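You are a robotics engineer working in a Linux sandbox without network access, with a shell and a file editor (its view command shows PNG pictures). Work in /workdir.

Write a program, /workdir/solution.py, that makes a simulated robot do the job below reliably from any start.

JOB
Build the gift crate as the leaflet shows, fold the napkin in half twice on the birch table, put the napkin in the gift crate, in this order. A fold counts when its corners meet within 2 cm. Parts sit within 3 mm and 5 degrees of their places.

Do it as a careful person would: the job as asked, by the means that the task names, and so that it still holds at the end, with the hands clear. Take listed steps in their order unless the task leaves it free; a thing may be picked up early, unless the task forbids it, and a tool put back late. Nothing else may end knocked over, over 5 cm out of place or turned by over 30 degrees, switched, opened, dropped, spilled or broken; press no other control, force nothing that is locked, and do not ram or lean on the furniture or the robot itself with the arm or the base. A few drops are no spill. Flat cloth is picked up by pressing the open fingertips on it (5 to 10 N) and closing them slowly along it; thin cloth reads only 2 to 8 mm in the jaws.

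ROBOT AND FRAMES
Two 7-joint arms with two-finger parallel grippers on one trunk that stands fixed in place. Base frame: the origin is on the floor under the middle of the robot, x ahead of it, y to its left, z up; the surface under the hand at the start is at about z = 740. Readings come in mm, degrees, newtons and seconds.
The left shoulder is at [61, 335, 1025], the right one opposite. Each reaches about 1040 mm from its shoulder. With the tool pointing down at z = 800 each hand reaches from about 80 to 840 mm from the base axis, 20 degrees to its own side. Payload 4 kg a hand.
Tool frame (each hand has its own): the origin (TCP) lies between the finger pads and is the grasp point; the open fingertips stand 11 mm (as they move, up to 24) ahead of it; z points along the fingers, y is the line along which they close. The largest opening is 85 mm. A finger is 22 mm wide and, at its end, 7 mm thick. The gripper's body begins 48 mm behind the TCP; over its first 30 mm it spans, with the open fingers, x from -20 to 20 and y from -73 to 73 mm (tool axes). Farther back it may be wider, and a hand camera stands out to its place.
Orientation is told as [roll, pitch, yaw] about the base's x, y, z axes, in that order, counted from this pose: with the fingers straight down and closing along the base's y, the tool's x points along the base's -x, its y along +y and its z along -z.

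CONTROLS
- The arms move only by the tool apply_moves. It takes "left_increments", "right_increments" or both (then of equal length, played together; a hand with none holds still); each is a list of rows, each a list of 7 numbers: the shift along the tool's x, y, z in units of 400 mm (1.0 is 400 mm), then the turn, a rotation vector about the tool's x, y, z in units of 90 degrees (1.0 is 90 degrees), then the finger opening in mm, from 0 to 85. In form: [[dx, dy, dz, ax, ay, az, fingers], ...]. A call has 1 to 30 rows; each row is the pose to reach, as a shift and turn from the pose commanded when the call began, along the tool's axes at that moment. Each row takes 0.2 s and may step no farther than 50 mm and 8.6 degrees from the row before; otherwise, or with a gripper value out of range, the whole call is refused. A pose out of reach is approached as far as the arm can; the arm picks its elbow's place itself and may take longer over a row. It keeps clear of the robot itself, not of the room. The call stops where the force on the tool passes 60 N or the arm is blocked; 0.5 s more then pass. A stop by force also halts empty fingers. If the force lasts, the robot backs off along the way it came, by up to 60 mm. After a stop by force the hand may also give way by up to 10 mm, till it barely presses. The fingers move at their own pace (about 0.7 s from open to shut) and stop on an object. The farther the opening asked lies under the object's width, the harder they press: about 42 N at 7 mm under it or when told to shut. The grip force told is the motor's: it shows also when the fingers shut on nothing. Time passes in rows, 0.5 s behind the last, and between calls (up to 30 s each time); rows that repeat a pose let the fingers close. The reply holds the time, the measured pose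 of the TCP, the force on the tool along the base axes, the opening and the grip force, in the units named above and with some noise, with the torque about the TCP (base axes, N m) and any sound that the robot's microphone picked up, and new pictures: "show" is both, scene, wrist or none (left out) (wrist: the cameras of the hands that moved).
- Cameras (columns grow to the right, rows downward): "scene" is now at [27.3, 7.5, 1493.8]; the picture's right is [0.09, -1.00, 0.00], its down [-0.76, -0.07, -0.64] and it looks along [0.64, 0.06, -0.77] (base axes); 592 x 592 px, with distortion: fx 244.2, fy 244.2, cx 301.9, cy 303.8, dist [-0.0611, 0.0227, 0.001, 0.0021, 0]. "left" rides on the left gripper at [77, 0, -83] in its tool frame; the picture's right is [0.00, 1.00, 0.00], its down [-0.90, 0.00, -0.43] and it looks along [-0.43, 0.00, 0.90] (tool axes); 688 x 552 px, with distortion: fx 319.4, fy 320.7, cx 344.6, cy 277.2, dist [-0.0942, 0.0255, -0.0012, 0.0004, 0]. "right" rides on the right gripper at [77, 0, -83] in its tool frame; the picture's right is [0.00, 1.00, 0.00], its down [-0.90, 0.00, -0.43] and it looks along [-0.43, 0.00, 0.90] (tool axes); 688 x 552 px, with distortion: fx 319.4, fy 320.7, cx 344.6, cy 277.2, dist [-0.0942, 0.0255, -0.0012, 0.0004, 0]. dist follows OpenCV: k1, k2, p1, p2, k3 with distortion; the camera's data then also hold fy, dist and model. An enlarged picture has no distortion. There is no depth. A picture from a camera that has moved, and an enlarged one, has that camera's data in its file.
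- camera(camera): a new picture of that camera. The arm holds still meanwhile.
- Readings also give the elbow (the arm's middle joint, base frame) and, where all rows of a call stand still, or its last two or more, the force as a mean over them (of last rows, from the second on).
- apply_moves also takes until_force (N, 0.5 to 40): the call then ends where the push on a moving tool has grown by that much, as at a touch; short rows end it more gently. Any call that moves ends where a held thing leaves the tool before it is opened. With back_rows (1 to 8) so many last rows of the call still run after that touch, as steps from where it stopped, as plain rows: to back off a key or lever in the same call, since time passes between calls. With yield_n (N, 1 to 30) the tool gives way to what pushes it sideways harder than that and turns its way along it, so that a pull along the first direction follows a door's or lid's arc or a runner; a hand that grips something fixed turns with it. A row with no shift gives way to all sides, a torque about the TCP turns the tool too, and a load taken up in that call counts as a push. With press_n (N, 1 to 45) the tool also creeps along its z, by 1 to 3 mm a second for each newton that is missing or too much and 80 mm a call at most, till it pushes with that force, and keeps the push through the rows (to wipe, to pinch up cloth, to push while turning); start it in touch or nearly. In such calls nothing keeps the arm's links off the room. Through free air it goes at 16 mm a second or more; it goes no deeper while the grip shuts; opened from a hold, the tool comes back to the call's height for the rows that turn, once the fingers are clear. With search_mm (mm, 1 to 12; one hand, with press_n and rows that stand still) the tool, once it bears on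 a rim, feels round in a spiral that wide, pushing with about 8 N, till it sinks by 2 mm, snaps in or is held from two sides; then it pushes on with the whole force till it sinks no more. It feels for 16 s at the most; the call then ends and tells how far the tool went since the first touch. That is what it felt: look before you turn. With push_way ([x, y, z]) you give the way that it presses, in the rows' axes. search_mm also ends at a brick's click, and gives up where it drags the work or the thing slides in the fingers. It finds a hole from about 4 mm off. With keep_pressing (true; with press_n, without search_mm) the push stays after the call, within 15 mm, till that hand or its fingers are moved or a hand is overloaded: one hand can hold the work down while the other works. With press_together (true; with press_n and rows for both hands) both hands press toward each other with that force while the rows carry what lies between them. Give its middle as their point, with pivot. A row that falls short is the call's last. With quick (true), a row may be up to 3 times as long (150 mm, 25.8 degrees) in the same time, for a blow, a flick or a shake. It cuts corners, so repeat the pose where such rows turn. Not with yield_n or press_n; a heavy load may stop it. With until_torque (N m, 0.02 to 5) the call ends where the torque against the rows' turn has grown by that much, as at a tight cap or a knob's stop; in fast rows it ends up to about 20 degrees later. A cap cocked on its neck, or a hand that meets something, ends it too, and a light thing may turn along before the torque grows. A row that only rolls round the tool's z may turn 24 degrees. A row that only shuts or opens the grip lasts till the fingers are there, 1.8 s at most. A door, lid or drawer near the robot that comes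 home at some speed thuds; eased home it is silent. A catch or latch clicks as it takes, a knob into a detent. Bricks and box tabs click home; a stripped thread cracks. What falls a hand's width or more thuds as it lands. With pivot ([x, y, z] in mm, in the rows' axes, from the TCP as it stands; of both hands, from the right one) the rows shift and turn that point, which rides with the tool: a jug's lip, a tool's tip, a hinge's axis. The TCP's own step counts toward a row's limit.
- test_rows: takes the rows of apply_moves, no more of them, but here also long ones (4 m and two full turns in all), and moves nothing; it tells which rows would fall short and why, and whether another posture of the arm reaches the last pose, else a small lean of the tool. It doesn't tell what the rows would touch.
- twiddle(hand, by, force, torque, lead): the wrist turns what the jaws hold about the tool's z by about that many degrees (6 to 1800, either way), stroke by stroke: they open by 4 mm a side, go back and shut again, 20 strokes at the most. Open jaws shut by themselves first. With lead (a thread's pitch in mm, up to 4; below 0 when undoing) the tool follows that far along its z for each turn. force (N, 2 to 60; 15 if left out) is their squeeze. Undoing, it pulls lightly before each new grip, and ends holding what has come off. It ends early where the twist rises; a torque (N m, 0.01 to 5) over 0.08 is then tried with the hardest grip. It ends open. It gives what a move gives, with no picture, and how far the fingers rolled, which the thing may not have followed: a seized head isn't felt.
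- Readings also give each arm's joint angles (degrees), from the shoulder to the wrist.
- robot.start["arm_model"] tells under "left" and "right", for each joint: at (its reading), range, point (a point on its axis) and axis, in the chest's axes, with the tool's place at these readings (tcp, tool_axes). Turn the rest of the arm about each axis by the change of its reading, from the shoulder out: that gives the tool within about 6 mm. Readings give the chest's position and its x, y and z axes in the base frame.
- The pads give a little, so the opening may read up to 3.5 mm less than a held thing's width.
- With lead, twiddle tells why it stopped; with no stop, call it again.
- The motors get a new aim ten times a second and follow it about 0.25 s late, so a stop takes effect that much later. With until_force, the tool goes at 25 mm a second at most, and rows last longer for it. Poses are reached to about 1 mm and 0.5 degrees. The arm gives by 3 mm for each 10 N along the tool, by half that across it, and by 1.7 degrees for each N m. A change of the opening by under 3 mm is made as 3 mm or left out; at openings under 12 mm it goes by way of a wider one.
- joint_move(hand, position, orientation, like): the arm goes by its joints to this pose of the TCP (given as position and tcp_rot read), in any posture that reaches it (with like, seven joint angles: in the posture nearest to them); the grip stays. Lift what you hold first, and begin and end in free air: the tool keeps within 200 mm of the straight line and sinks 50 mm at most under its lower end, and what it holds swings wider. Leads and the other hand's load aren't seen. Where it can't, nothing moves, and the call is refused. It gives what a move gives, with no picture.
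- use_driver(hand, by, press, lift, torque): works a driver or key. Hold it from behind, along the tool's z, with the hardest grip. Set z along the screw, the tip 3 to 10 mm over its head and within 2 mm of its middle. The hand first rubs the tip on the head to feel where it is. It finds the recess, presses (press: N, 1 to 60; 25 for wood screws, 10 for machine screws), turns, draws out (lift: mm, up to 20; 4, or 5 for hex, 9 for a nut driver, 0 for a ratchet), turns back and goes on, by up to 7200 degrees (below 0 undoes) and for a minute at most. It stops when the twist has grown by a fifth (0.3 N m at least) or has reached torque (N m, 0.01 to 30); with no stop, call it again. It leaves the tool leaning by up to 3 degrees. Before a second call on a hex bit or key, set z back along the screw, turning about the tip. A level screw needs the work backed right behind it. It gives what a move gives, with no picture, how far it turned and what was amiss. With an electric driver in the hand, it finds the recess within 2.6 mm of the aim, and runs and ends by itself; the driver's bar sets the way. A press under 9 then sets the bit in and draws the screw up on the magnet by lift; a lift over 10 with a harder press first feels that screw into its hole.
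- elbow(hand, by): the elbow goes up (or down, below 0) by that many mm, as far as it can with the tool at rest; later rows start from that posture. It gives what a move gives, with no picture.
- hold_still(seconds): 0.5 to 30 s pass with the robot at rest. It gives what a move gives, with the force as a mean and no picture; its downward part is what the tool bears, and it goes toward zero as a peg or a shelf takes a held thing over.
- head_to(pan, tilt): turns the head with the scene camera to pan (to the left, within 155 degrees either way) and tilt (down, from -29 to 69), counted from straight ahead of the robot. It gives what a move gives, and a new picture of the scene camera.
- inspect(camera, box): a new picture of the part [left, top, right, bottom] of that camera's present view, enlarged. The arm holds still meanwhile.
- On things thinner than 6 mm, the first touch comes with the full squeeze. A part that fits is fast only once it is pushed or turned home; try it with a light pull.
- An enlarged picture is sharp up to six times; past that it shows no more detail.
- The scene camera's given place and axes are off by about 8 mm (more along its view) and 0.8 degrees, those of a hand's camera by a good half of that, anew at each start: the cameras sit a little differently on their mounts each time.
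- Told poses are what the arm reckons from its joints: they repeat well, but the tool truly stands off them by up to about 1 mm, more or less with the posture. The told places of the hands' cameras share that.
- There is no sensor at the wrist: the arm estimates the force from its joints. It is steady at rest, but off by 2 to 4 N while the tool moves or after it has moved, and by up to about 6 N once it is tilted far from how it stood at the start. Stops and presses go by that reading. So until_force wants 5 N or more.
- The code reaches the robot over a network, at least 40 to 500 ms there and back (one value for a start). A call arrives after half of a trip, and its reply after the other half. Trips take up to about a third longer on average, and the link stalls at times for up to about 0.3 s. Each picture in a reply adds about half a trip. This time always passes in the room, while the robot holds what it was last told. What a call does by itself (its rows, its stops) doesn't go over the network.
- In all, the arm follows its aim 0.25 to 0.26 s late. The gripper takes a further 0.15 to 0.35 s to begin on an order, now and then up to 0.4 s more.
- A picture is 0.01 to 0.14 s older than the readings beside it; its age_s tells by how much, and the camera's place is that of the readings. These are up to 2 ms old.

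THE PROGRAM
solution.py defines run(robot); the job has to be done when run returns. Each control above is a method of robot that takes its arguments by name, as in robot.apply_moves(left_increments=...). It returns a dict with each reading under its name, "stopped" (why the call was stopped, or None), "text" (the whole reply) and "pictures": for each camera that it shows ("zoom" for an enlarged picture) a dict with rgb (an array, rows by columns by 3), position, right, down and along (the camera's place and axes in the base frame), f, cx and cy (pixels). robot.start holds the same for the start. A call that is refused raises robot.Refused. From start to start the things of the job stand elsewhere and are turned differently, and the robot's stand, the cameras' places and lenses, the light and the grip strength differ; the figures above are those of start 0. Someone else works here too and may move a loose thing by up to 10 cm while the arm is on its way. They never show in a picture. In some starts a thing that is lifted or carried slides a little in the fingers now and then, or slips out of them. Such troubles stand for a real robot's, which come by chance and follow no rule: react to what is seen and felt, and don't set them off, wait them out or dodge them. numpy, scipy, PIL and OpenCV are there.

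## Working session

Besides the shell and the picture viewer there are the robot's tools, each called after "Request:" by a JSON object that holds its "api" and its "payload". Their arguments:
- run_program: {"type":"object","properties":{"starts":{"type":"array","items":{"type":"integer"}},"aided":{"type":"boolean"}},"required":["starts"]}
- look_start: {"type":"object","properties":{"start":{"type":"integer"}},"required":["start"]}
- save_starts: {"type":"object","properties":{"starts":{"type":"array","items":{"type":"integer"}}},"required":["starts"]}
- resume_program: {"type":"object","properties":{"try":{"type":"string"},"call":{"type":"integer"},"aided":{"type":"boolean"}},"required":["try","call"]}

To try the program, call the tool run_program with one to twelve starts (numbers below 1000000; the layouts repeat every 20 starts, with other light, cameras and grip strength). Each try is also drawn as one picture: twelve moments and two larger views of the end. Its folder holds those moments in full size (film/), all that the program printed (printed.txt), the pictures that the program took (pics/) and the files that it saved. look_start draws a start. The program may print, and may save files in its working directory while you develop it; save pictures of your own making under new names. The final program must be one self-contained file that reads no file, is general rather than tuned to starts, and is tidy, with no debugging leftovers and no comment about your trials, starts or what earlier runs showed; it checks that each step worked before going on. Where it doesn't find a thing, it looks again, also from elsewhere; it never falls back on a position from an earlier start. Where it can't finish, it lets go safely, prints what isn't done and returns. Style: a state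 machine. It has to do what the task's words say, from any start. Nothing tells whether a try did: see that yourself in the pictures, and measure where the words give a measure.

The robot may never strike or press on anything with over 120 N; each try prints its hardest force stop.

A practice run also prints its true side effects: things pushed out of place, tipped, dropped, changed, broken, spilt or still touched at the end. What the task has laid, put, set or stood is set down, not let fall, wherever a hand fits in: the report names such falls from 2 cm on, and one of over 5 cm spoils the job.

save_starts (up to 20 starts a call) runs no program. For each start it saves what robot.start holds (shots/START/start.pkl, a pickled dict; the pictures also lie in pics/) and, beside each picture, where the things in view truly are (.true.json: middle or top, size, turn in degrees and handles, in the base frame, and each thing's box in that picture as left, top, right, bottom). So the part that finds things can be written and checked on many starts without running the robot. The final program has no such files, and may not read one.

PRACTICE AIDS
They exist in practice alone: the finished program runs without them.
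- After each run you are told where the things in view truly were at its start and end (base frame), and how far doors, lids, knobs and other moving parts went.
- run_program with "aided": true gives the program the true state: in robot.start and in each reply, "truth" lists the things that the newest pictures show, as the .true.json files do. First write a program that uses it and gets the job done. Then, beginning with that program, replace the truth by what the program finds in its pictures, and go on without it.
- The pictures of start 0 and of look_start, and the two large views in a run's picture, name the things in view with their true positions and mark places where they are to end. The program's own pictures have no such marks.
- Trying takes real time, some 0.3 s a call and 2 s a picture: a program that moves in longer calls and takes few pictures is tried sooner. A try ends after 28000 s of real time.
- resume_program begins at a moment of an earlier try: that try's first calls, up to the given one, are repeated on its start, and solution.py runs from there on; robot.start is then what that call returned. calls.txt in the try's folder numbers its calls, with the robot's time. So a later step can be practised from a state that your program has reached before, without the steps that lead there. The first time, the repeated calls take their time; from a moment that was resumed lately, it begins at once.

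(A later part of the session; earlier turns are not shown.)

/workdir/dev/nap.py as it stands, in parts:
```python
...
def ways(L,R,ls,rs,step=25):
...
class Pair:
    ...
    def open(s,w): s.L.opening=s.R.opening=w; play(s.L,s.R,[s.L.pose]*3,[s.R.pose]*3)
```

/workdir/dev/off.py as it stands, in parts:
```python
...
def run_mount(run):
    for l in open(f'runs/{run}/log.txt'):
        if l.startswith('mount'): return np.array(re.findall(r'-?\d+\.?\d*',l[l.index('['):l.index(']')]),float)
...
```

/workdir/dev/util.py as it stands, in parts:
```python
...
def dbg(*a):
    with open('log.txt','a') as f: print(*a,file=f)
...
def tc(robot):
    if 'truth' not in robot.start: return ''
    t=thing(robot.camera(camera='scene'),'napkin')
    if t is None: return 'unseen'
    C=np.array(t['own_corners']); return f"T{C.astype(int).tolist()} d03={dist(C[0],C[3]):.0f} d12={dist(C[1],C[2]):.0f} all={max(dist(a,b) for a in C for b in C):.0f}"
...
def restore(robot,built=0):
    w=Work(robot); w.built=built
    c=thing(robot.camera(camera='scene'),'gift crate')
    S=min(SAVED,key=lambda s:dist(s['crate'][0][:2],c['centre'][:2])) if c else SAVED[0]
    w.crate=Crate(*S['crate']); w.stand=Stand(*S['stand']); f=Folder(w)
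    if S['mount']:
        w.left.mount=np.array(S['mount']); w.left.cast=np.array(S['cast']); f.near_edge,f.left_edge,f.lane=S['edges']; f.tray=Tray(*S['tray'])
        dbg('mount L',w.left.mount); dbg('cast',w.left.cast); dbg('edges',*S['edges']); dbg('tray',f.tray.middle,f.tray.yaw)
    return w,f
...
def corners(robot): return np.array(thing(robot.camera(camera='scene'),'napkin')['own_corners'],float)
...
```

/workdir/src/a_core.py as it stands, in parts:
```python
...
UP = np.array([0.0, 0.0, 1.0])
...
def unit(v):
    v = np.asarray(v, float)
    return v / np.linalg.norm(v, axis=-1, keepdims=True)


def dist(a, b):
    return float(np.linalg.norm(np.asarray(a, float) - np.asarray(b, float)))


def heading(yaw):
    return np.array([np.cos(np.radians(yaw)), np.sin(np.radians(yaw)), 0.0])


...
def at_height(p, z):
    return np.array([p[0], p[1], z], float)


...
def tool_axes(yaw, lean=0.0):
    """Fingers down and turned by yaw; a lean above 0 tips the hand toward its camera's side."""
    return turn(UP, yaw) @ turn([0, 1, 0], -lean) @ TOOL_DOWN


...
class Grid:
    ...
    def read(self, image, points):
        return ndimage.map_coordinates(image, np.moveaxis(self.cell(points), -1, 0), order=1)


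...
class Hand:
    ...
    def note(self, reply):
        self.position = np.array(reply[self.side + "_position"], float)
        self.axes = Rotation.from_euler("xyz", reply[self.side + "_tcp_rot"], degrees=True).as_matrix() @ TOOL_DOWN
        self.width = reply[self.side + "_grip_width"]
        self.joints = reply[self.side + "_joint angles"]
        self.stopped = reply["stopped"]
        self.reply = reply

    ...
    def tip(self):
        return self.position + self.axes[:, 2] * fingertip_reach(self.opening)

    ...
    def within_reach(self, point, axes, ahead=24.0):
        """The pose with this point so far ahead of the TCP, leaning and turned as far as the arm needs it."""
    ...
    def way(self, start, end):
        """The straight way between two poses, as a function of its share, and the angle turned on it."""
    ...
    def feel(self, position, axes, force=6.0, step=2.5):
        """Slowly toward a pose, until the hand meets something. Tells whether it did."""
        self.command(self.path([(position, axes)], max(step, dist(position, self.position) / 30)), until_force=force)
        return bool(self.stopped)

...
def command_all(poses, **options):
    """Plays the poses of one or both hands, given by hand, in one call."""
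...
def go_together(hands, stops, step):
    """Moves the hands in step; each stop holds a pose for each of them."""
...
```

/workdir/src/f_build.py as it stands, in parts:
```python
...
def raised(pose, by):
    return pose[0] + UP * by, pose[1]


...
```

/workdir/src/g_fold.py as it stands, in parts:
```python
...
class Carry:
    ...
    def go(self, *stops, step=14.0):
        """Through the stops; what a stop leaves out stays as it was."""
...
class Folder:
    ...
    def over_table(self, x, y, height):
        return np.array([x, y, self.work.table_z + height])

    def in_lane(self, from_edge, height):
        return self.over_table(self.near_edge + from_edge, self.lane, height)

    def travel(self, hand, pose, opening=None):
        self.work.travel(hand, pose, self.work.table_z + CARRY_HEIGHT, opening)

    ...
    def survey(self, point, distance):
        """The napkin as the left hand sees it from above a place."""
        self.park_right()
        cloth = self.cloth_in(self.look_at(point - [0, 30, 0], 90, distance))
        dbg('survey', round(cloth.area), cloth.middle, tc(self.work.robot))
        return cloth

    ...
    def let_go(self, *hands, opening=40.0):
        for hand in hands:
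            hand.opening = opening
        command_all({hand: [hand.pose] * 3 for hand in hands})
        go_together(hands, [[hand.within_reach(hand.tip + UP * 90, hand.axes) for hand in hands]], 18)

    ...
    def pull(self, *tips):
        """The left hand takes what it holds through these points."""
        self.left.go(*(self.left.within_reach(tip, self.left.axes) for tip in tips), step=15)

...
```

View /workdir/v/a.png

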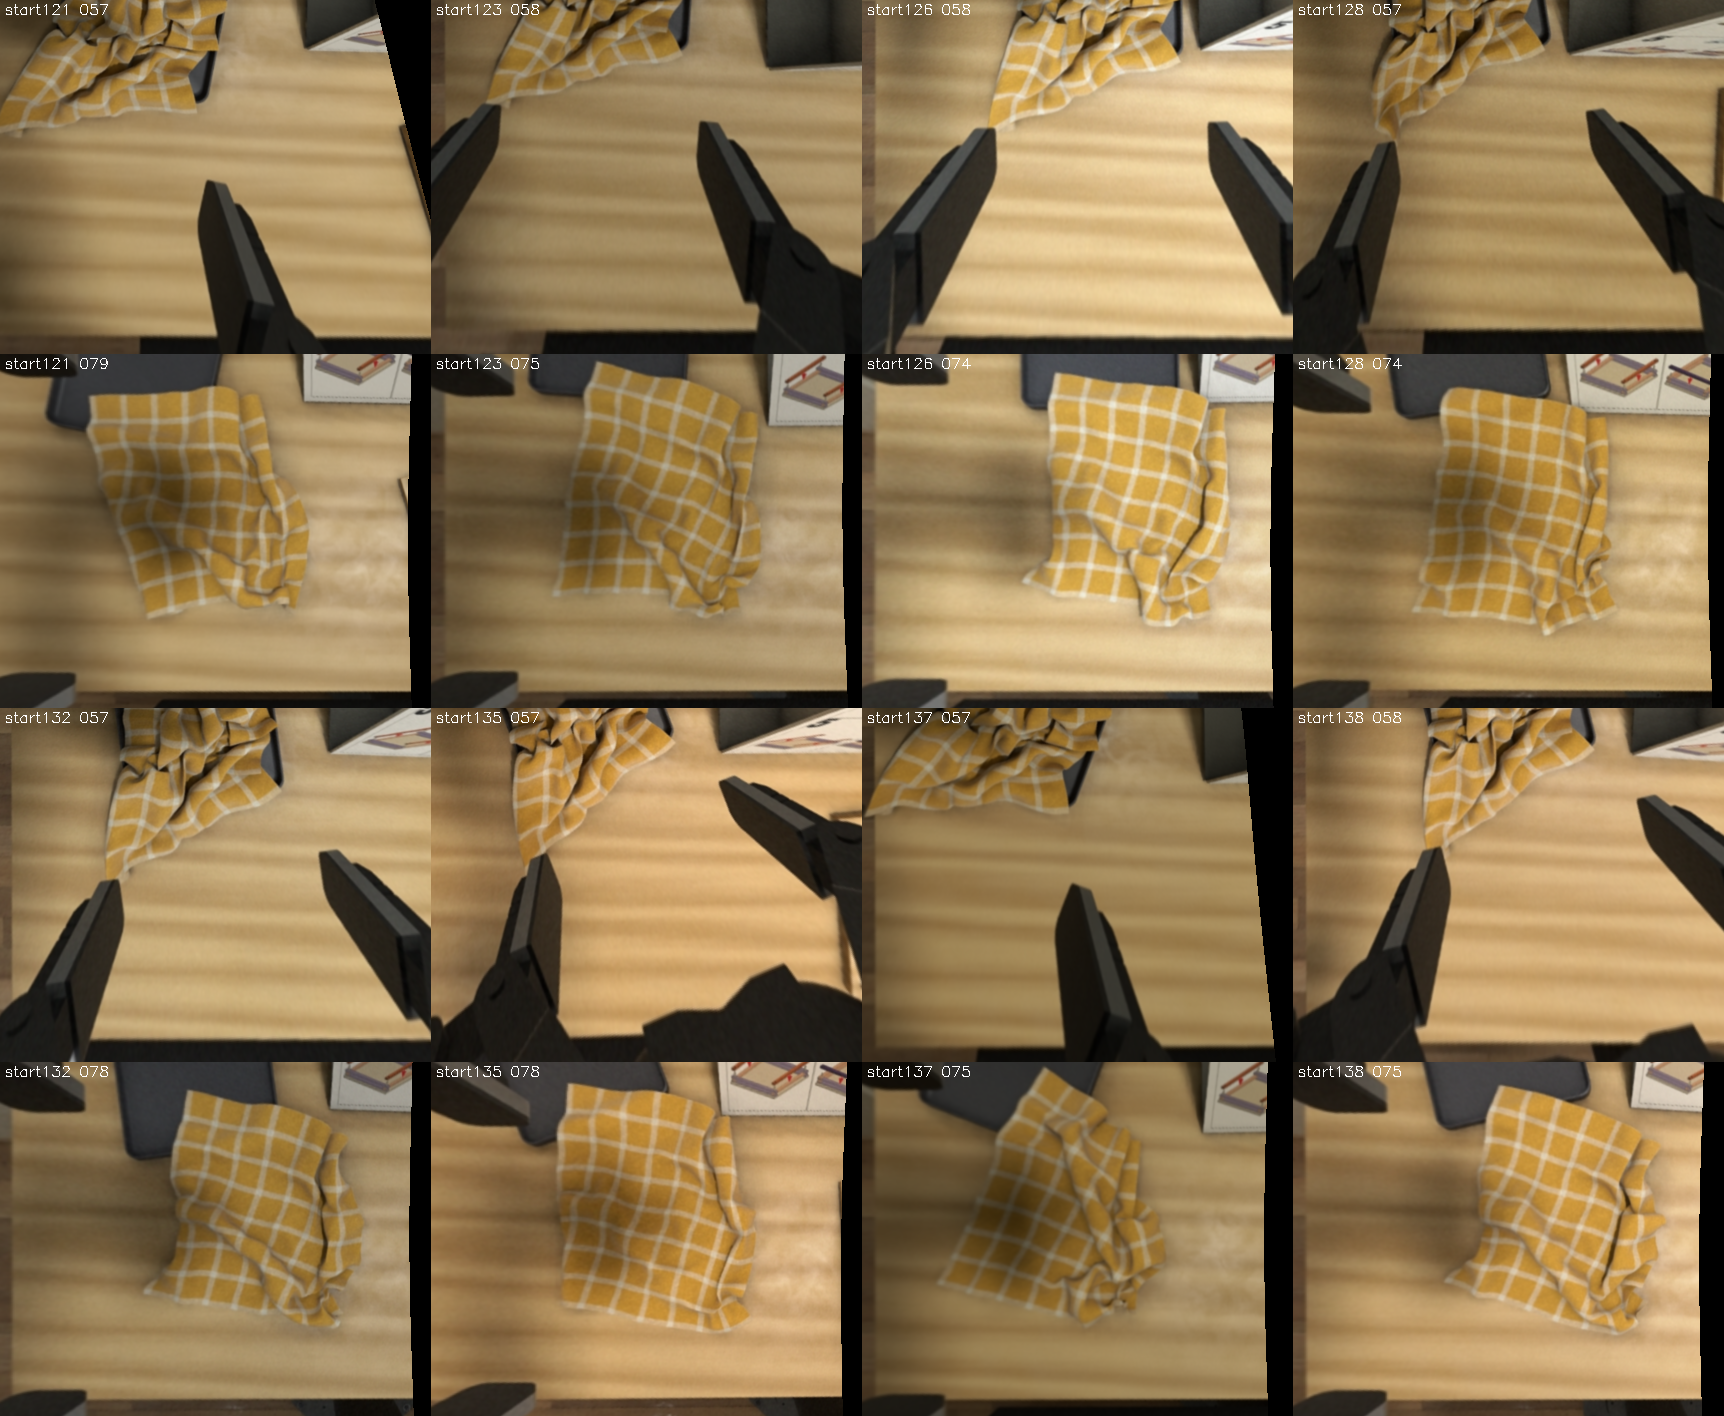

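```bash
cd /workdir; for s in 121 126 128 132 135; do grep -A5 "^- take_corners" runs/053_start$s/log.txt | head -6 | grep -E "^(survey|corners|touch|pinch)" | sed 's/array//g; s/  */ /g; s/, /,/g; s/[()]//g; s/\.0\b//g' | cut -c1-150; done; grep -c . runs/053_start126/calls.txt; tail -12 runs/053_start126/calls.txt | cut -c1-330
```

```text
survey 68474 [375.54 357.86 741.83] T[[415,422,746],[420,226,742],[256,215,741],[277,536,743]] d03=179 d12=164 all=341
corners [[277,536],[256,215]]
touch [[279.,523.,739.],[259.,229.,740.]]
pinch [1.6,1.6] T[[415,422,746],[419,227,742],[279,217,740],[300,529,740]] d03=157 d12=140 all=325
survey 60663 [384.62 242.73 742.26] T[[419,429,741],[412,121,748],[289,90,742],[279,399,742]] d03=143 d12=127 all=363
corners [[279,399],[289,90]]
touch [[282.,385.,742.],[291.,104.,739.]]
pinch [0,0] T[[423,433,741],[411,122,749],[309,96,740],[303,393,740]] d03=126 d12=106 all=356
survey 54016 [404.72 314.01 740.63] T[[423,500,748],[418,182,745],[327,152,741],[289,448,741]] d03=144 d12=96 all=361
corners [[289,448],[327,152]]
touch [[293.,436.,740.],[327.,166.,739.]]
pinch [2,1.2] T[[423,501,748],[417,184,744],[346,159,740],[308,449,740]] d03=126 d12=75 all=351
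survey 63934 [438.63 231.83 742.87] T[[476,421,741],[488,114,754],[355,62,741],[312,381,741]] d03=169 d12=143 all=379
corners [[312,381],[355,62]]
touch [[316.,369.,739.],[355.,76.,738.]]
pinch [1.5,2] T[[477,422,741],[488,114,754],[379,67,740],[330,379,740]] d03=153 d12=120 all=368
survey 62307 [432.7 333.4 741.42] T[[492,412,741],[469,213,741],[347,169,741],[311,489,741]] d03=197 d12=130 all=322
corners [[311,489],[347,169]]
touch [[314.,476.,739.],[348.,183.,739.]]
pinch [1.6,1.2] T[[492,412,741],[469,213,742],[367,177,740],[328,485,740]] d03=180 d12=108 all=310
111
100 251.5 s apply_moves
101 252.6 s apply_moves
102 253.7 s apply_moves
103 255.9 s apply_moves
104 257.0 s apply_moves
105 258.2 s apply_moves
106 259.3 s apply_moves
107 260.4 s apply_moves
108 262.9 s apply_moves
109 266.8 s apply_moves
110 267.2 s camera
111 271.9 s apply_moves
```

```bash
cd /workdir; for s in 121 123 137 138; do ls runs/053_start$s/pics | grep left.png | head -10 | tr '\n' ' '; echo; done
python3 - <<'F'
s=open('/workdir/dev/mk').read()
s=s.replace("out[r]=dict(","out[r]=dict(mountR=run_mount(r).tolist(),castR=[float(x) for x in re.findall(r'\\[([^\\]]*)\\]',[l for l in L.split('\\n') if l.startswith('mount [')][0])[-1].split()] if '\\nmount [' in '\\n'+L else [0.05,-0.1],")
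open('/workdir/dev/mk','w').write(s)
s=open('/workdir/dev/util.py').read()
s=s.replace("        dbg('mount L',w.left.mount)","        w.right.mount=np.array(S['mountR']); w.right.cast=np.array(S['castR']); dbg('mount',w.right.mount,w.right.cast)\n        dbg('mount L',w.left.mount)")
open('/workdir/dev/util.py','w').write(s)
F
cat > dev/lib30.py <<'F'
def press_drag(f,ways,press=5,step=12):
    """ways: hand -> list of table points, the first is where it comes down"""
    H=list(ways); z=f.work.table_z; P={}
    for h,W in ways.items():
        ax=tool_axes(90*h.sign); P[h]=[h.within_reach(at_height(p,z),ax) for p in W]
        f.travel(h,h.within_reach(at_height(W[0],z+70),ax),0)
    go_together(H,[[raised(P[h][0],22) for h in H]],20)
    for h in H: h.feel(*raised(P[h][0],-8),5)
    rows={h:[] for h in H}
    for k in range(1,len(P[H[0]])):
        n=int(max(max(dist(P[h][k][0],P[h][k-1][0])/step,h.way(P[h][k-1],P[h][k])[1]/5) for h in H))+1
        for h in H:
            at=h.way(P[h][k-1],P[h][k])[0]; rows[h]+=[at(s) for s in np.linspace(0,1,n+1)[1:]]
    while rows[H[0]]:
        dz={h:h.tip[2]-z for h in H}
        s=command_all({h:[raised(p,dz[h]) for p in rows[h][:25]] for h in H},press_n=press); rows={h:r[25:] for h,r in rows.items()}
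        if s: dbg('drag stop',s)
    dbg('dragged',[h.tip.round() for h in H],tc(f.work.robot))
    go_together(H,[[h.within_reach(h.tip+UP*70,h.axes) for h in H]],15)
def snatch(f):
    left=f.left; robot=f.work.robot
    ahead, aside = heading(f.tray.yaw), heading(f.tray.yaw + 90)
    crest = f.tray.middle - ahead * 69 + aside * 83
    axes = tool_axes(f.tray.yaw + 180)
    pose = (at_height(crest, f.work.table_z + 20) - axes[:, 2] * 24, axes)
    f.travel(left, raised(pose, 70), 56); left.go(pose, step=12); left.opening = 0.0
    left.note(robot.apply_moves(left_increments=[[0.0] * 6 + [float(w)] for w in (48, 40, 32, 24, 16, 0, 0, 0)]))
    c1=f.tray.middle-ahead*80-aside*92; dbg('snatch',left.width,left.tip.round(),tc(robot))
    x=f.near_edge+25; y=min(f.left_edge-25,c1[1]+np.sqrt(max(400**2-(c1[0]-x)**2,150**2)))
    f.pull(f.over_table(*crest[:2],45),f.over_table(*(crest-ahead*70)[:2],35),f.over_table(x,y,25),f.over_table(x,y,5))
    f.let_go(left,opening=40); dbg('pulled',x,y,tc(robot))
def flatten(f):
    robot=f.work.robot; L,R=f.hands
    f.survey(f.in_lane(180,0)+[0,60,0],330)
    C=corners(robot); p=C[1]+unit(C[0]-C[1])*14+unit(C[2]-C[1])*14
    goal=f.in_lane(95,0)-[0,150,0]; mid=np.array([(p[0]+goal[0])/2+25,min(p[1],goal[1])+10,740])
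    press_drag(f,{L:[p,mid,goal]})
    f.survey(f.in_lane(180,0),330)
    C=corners(robot); s=unit(C[0]-C[1]); a=np.cross(s,UP)
    ps=[C[0]-s*16+a*16,C[1]+s*16+a*16]; m=np.mean(ps,0); y=np.array([0,1,0])
    press_drag(f,{h:[p,f.in_lane(75,0)+y*h.sign*146,f.in_lane(35,0)+y*h.sign*149] for h,p in zip(f.hands,ps)})
    f.survey(f.in_lane(180,0),330)
F
(cat dev/lib30.py; cat <<'F'
def run(robot):
    w,f=restore(robot); snatch(f); flatten(f)
F
) > dev/e30.py; bash dev/mk e30 053_start121,053_start123,053_start137,053_start138
```

```text
000_left.png 030_left.png 033_left.png 035_left.png 038_left.png 040_left.png 044_left.png 047_left.png 057_left.png 079_left.png 
000_left.png 031_left.png 034_left.png 036_left.png 039_left.png 041_left.png 045_left.png 047_left.png 058_left.png 075_left.png 
000_left.png 030_left.png 032_left.png 035_left.png 038_left.png 040_left.png 044_left.png 047_left.png 057_left.png 075_left.png 
000_left.png 031_left.png 034_left.png 036_left.png 039_left.png 041_left.png 045_left.png 048_left.png 058_left.png 075_left.png 
```

```bash
cd /workdir; ls; ls src dev; wc -l src/*.py; cat dev/mk; cat dev/e30.py; cat dev/lib30.py
```

```text
dev
keep
pics
runs
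shots
solution.py
src
start0
v
dev:
at
base.py
e1.py
e10.py
e11.py
e12.py
e13.py
e14.py
e15.py
e16.py
e17.py
e18.py
e19.py
e2.py
e20.py
e21.py
e22.py
e23.py
e24.py
e25.py
e26.py
e27.py
e28.py
e29.py
e3.py
e30.py
e4.py
e5.py
e6.py
e7.py
e8.py
e9.py
held.pkl
lg
lib26.py
lib28.py
lib30.py
m.py
mk
mkv.sh
mounts.pkl
nap.py
odd.sh
off.py
ortho.py
plan_all.py
rl
see
sh
t1.py
t2.py
t3.py
t4.py
t5.py
t6.py
t7.py
t8.py
t9.py
util.py

src:
a_core.py
b_slats.py
c_crate.py
d_cloth.py
f_build.py
g_fold.py
z_run.py
  358 src/a_core.py
  218 src/b_slats.py
  219 src/c_crate.py
   90 src/d_cloth.py
  331 src/f_build.py
  431 src/g_fold.py
   96 src/z_run.py
 1743 total
# usage: mk eN [run to restore from]
cd /workdir; cat src/*.py dev/util.py dev/$1.py > solution.py
if [ -n "$2" ]; then python3 - $2 >> solution.py <<'F'
import sys
exec(open('dev/off.py').read())
out={}
for r in sys.argv[1].split(','):
    s=run_start(r); c=tcrate(s); k=tstand(s); L=open(f'runs/{r}/log.txt').read()
    e=re.search(r'edges (.*)',L); t=re.search(r'tray \[(.*?)\] (\S+)',L)
    out[r]=dict(mountR=run_mount(r).tolist(),castR=[float(x) for x in re.findall(r'\[([^\]]*)\]',[l for l in L.split('\n') if l.startswith('mount [')][0])[-1].split()] if '\nmount [' in '\n'+L else [0.05,-0.1],crate=(c.middle.tolist(),c.yaw),stand=(k.corner.tolist(),yaw_of(k.axes[:,0])),mount=logvec(r,'mount L').tolist() if 'mount L' in L else None,cast=logvec(r,'cast').tolist() if e else None,
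      edges=[float(x) for x in e.group(1).split()] if e else None,tray=([float(x) for x in t.group(1).split()],float(t.group(2))) if t else None)
print('SAVED=',list(out.values()))
F
fi
python3 -c "import solution"
def press_drag(f,ways,press=5,step=12):
    """ways: hand -> list of table points, the first is where it comes down"""
    H=list(ways); z=f.work.table_z; P={}
    for h,W in ways.items():
        ax=tool_axes(90*h.sign); P[h]=[h.within_reach(at_height(p,z),ax) for p in W]
        f.travel(h,h.within_reach(at_height(W[0],z+70),ax),0)
    go_together(H,[[raised(P[h][0],22) for h in H]],20)
    for h in H: h.feel(*raised(P[h][0],-8),5)
    rows={h:[] for h in H}
    for k in range(1,len(P[H[0]])):
        n=int(max(max(dist(P[h][k][0],P[h][k-1][0])/step,h.way(P[h][k-1],P[h][k])[1]/5) for h in H))+1
        for h in H:
            at=h.way(P[h][k-1],P[h][k])[0]; rows[h]+=[at(s) for s in np.linspace(0,1,n+1)[1:]]
    while rows[H[0]]:
        dz={h:h.tip[2]-z for h in H}
        s=command_all({h:[raised(p,dz[h]) for p in rows[h][:25]] for h in H},press_n=press); rows={h:r[25:] for h,r in rows.items()}
        if s: dbg('drag stop',s)
    dbg('dragged',[h.tip.round() for h in H],tc(f.work.robot))
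    go_together(H,[[h.within_reach(h.tip+UP*70,h.axes) for h in H]],15)
def snatch(f):
    left=f.left; robot=f.work.robot
    ahead, aside = heading(f.tray.yaw), heading(f.tray.yaw + 90)
    crest = f.tray.middle - ahead * 69 + aside * 83
    axes = tool_axes(f.tray.yaw + 180)
    pose = (at_height(crest, f.work.table_z + 20) - axes[:, 2] * 24, axes)
    f.travel(left, raised(pose, 70), 56); left.go(pose, step=12); left.opening = 0.0
    left.note(robot.apply_moves(left_increments=[[0.0] * 6 + [float(w)] for w in (48, 40, 32, 24, 16, 0, 0, 0)]))
    c1=f.tray.middle-ahead*80-aside*92; dbg('snatch',left.width,left.tip.round(),tc(robot))
    x=f.near_edge+25; y=min(f.left_edge-25,c1[1]+np.sqrt(max(400**2-(c1[0]-x)**2,150**2)))
    f.pull(f.over_table(*crest[:2],45),f.over_table(*(crest-ahead*70)[:2],35),f.over_table(x,y,25),f.over_table(x,y,5))
    f.let_go(left,opening=40); dbg('pulled',x,y,tc(robot))
def flatten(f):
    robot=f.work.robot; L,R=f.hands
    f.survey(f.in_lane(180,0)+[0,60,0],330)
    C=corners(robot); p=C[1]+unit(C[0]-C[1])*14+unit(C[2]-C[1])*14
    goal=f.in_lane(95,0)-[0,150,0]; mid=np.array([(p[0]+goal[0])/2+25,min(p[1],goal[1])+10,740])
    press_drag(f,{L:[p,mid,goal]})
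    f.survey(f.in_lane(180,0),330)
    C=corners(robot); s=unit(C[0]-C[1]); a=np.cross(s,UP)
    ps=[C[0]-s*16+a*16,C[1]+s*16+a*16]; m=np.mean(ps,0); y=np.array([0,1,0])
    press_drag(f,{h:[p,f.in_lane(75,0)+y*h.sign*146,f.in_lane(35,0)+y*h.sign*149] for h,p in zip(f.hands,ps)})
    f.survey(f.in_lane(180,0),330)
def run(robot):
    w,f=restore(robot); snatch(f); flatten(f)
def press_drag(f,ways,press=5,step=12):
    """ways: hand -> list of table points, the first is where it comes down"""
    H=list(ways); z=f.work.table_z; P={}
    for h,W in ways.items():
        ax=tool_axes(90*h.sign); P[h]=[h.within_reach(at_height(p,z),ax) for p in W]
        f.travel(h,h.within_reach(at_height(W[0],z+70),ax),0)
    go_together(H,[[raised(P[h][0],22) for h in H]],20)
    for h in H: h.feel(*raised(P[h][0],-8),5)
    rows={h:[] for h in H}
    for k in range(1,len(P[H[0]])):
        n=int(max(max(dist(P[h][k][0],P[h][k-1][0])/step,h.way(P[h][k-1],P[h][k])[1]/5) for h in H))+1
        for h in H:
            at=h.way(P[h][k-1],P[h][k])[0]; rows[h]+=[at(s) for s in np.linspace(0,1,n+1)[1:]]
    while rows[H[0]]:
        dz={h:h.tip[2]-z for h in H}
        s=command_all({h:[raised(p,dz[h]) for p in rows[h][:25]] for h in H},press_n=press); rows={h:r[25:] for h,r in rows.items()}
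        if s: dbg('drag stop',s)
    dbg('dragged',[h.tip.round() for h in H],tc(f.work.robot))
    go_together(H,[[h.within_reach(h.tip+UP*70,h.axes) for h in H]],15)
def snatch(f):
    left=f.left; robot=f.work.robot
    ahead, aside = heading(f.tray.yaw), heading(f.tray.yaw + 90)
    crest = f.tray.middle - ahead * 69 + aside * 83
    axes = tool_axes(f.tray.yaw + 180)
    pose = (at_height(crest, f.work.table_z + 20) - axes[:, 2] * 24, axes)
    f.travel(left, raised(pose, 70), 56); left.go(pose, step=12); left.opening = 0.0
    left.note(robot.apply_moves(left_increments=[[0.0] * 6 + [float(w)] for w in (48, 40, 32, 24, 16, 0, 0, 0)]))
    c1=f.tray.middle-ahead*80-aside*92; dbg('snatch',left.width,left.tip.round(),tc(robot))
    x=f.near_edge+25; y=min(f.left_edge-25,c1[1]+np.sqrt(max(400**2-(c1[0]-x)**2,150**2)))
    f.pull(f.over_table(*crest[:2],45),f.over_table(*(crest-ahead*70)[:2],35),f.over_table(x,y,25),f.over_table(x,y,5))
    f.let_go(left,opening=40); dbg('pulled',x,y,tc(robot))
def flatten(f):
    robot=f.work.robot; L,R=f.hands
    f.survey(f.in_lane(180,0)+[0,60,0],330)
    C=corners(robot); p=C[1]+unit(C[0]-C[1])*14+unit(C[2]-C[1])*14
    goal=f.in_lane(95,0)-[0,150,0]; mid=np.array([(p[0]+goal[0])/2+25,min(p[1],goal[1])+10,740])
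    press_drag(f,{L:[p,mid,goal]})
    f.survey(f.in_lane(180,0),330)
    C=corners(robot); s=unit(C[0]-C[1]); a=np.cross(s,UP)
    ps=[C[0]-s*16+a*16,C[1]+s*16+a*16]; m=np.mean(ps,0); y=np.array([0,1,0])
    press_drag(f,{h:[p,f.in_lane(75,0)+y*h.sign*146,f.in_lane(35,0)+y*h.sign*149] for h,p in zip(f.hands,ps)})
    f.survey(f.in_lane(180,0),330)
```

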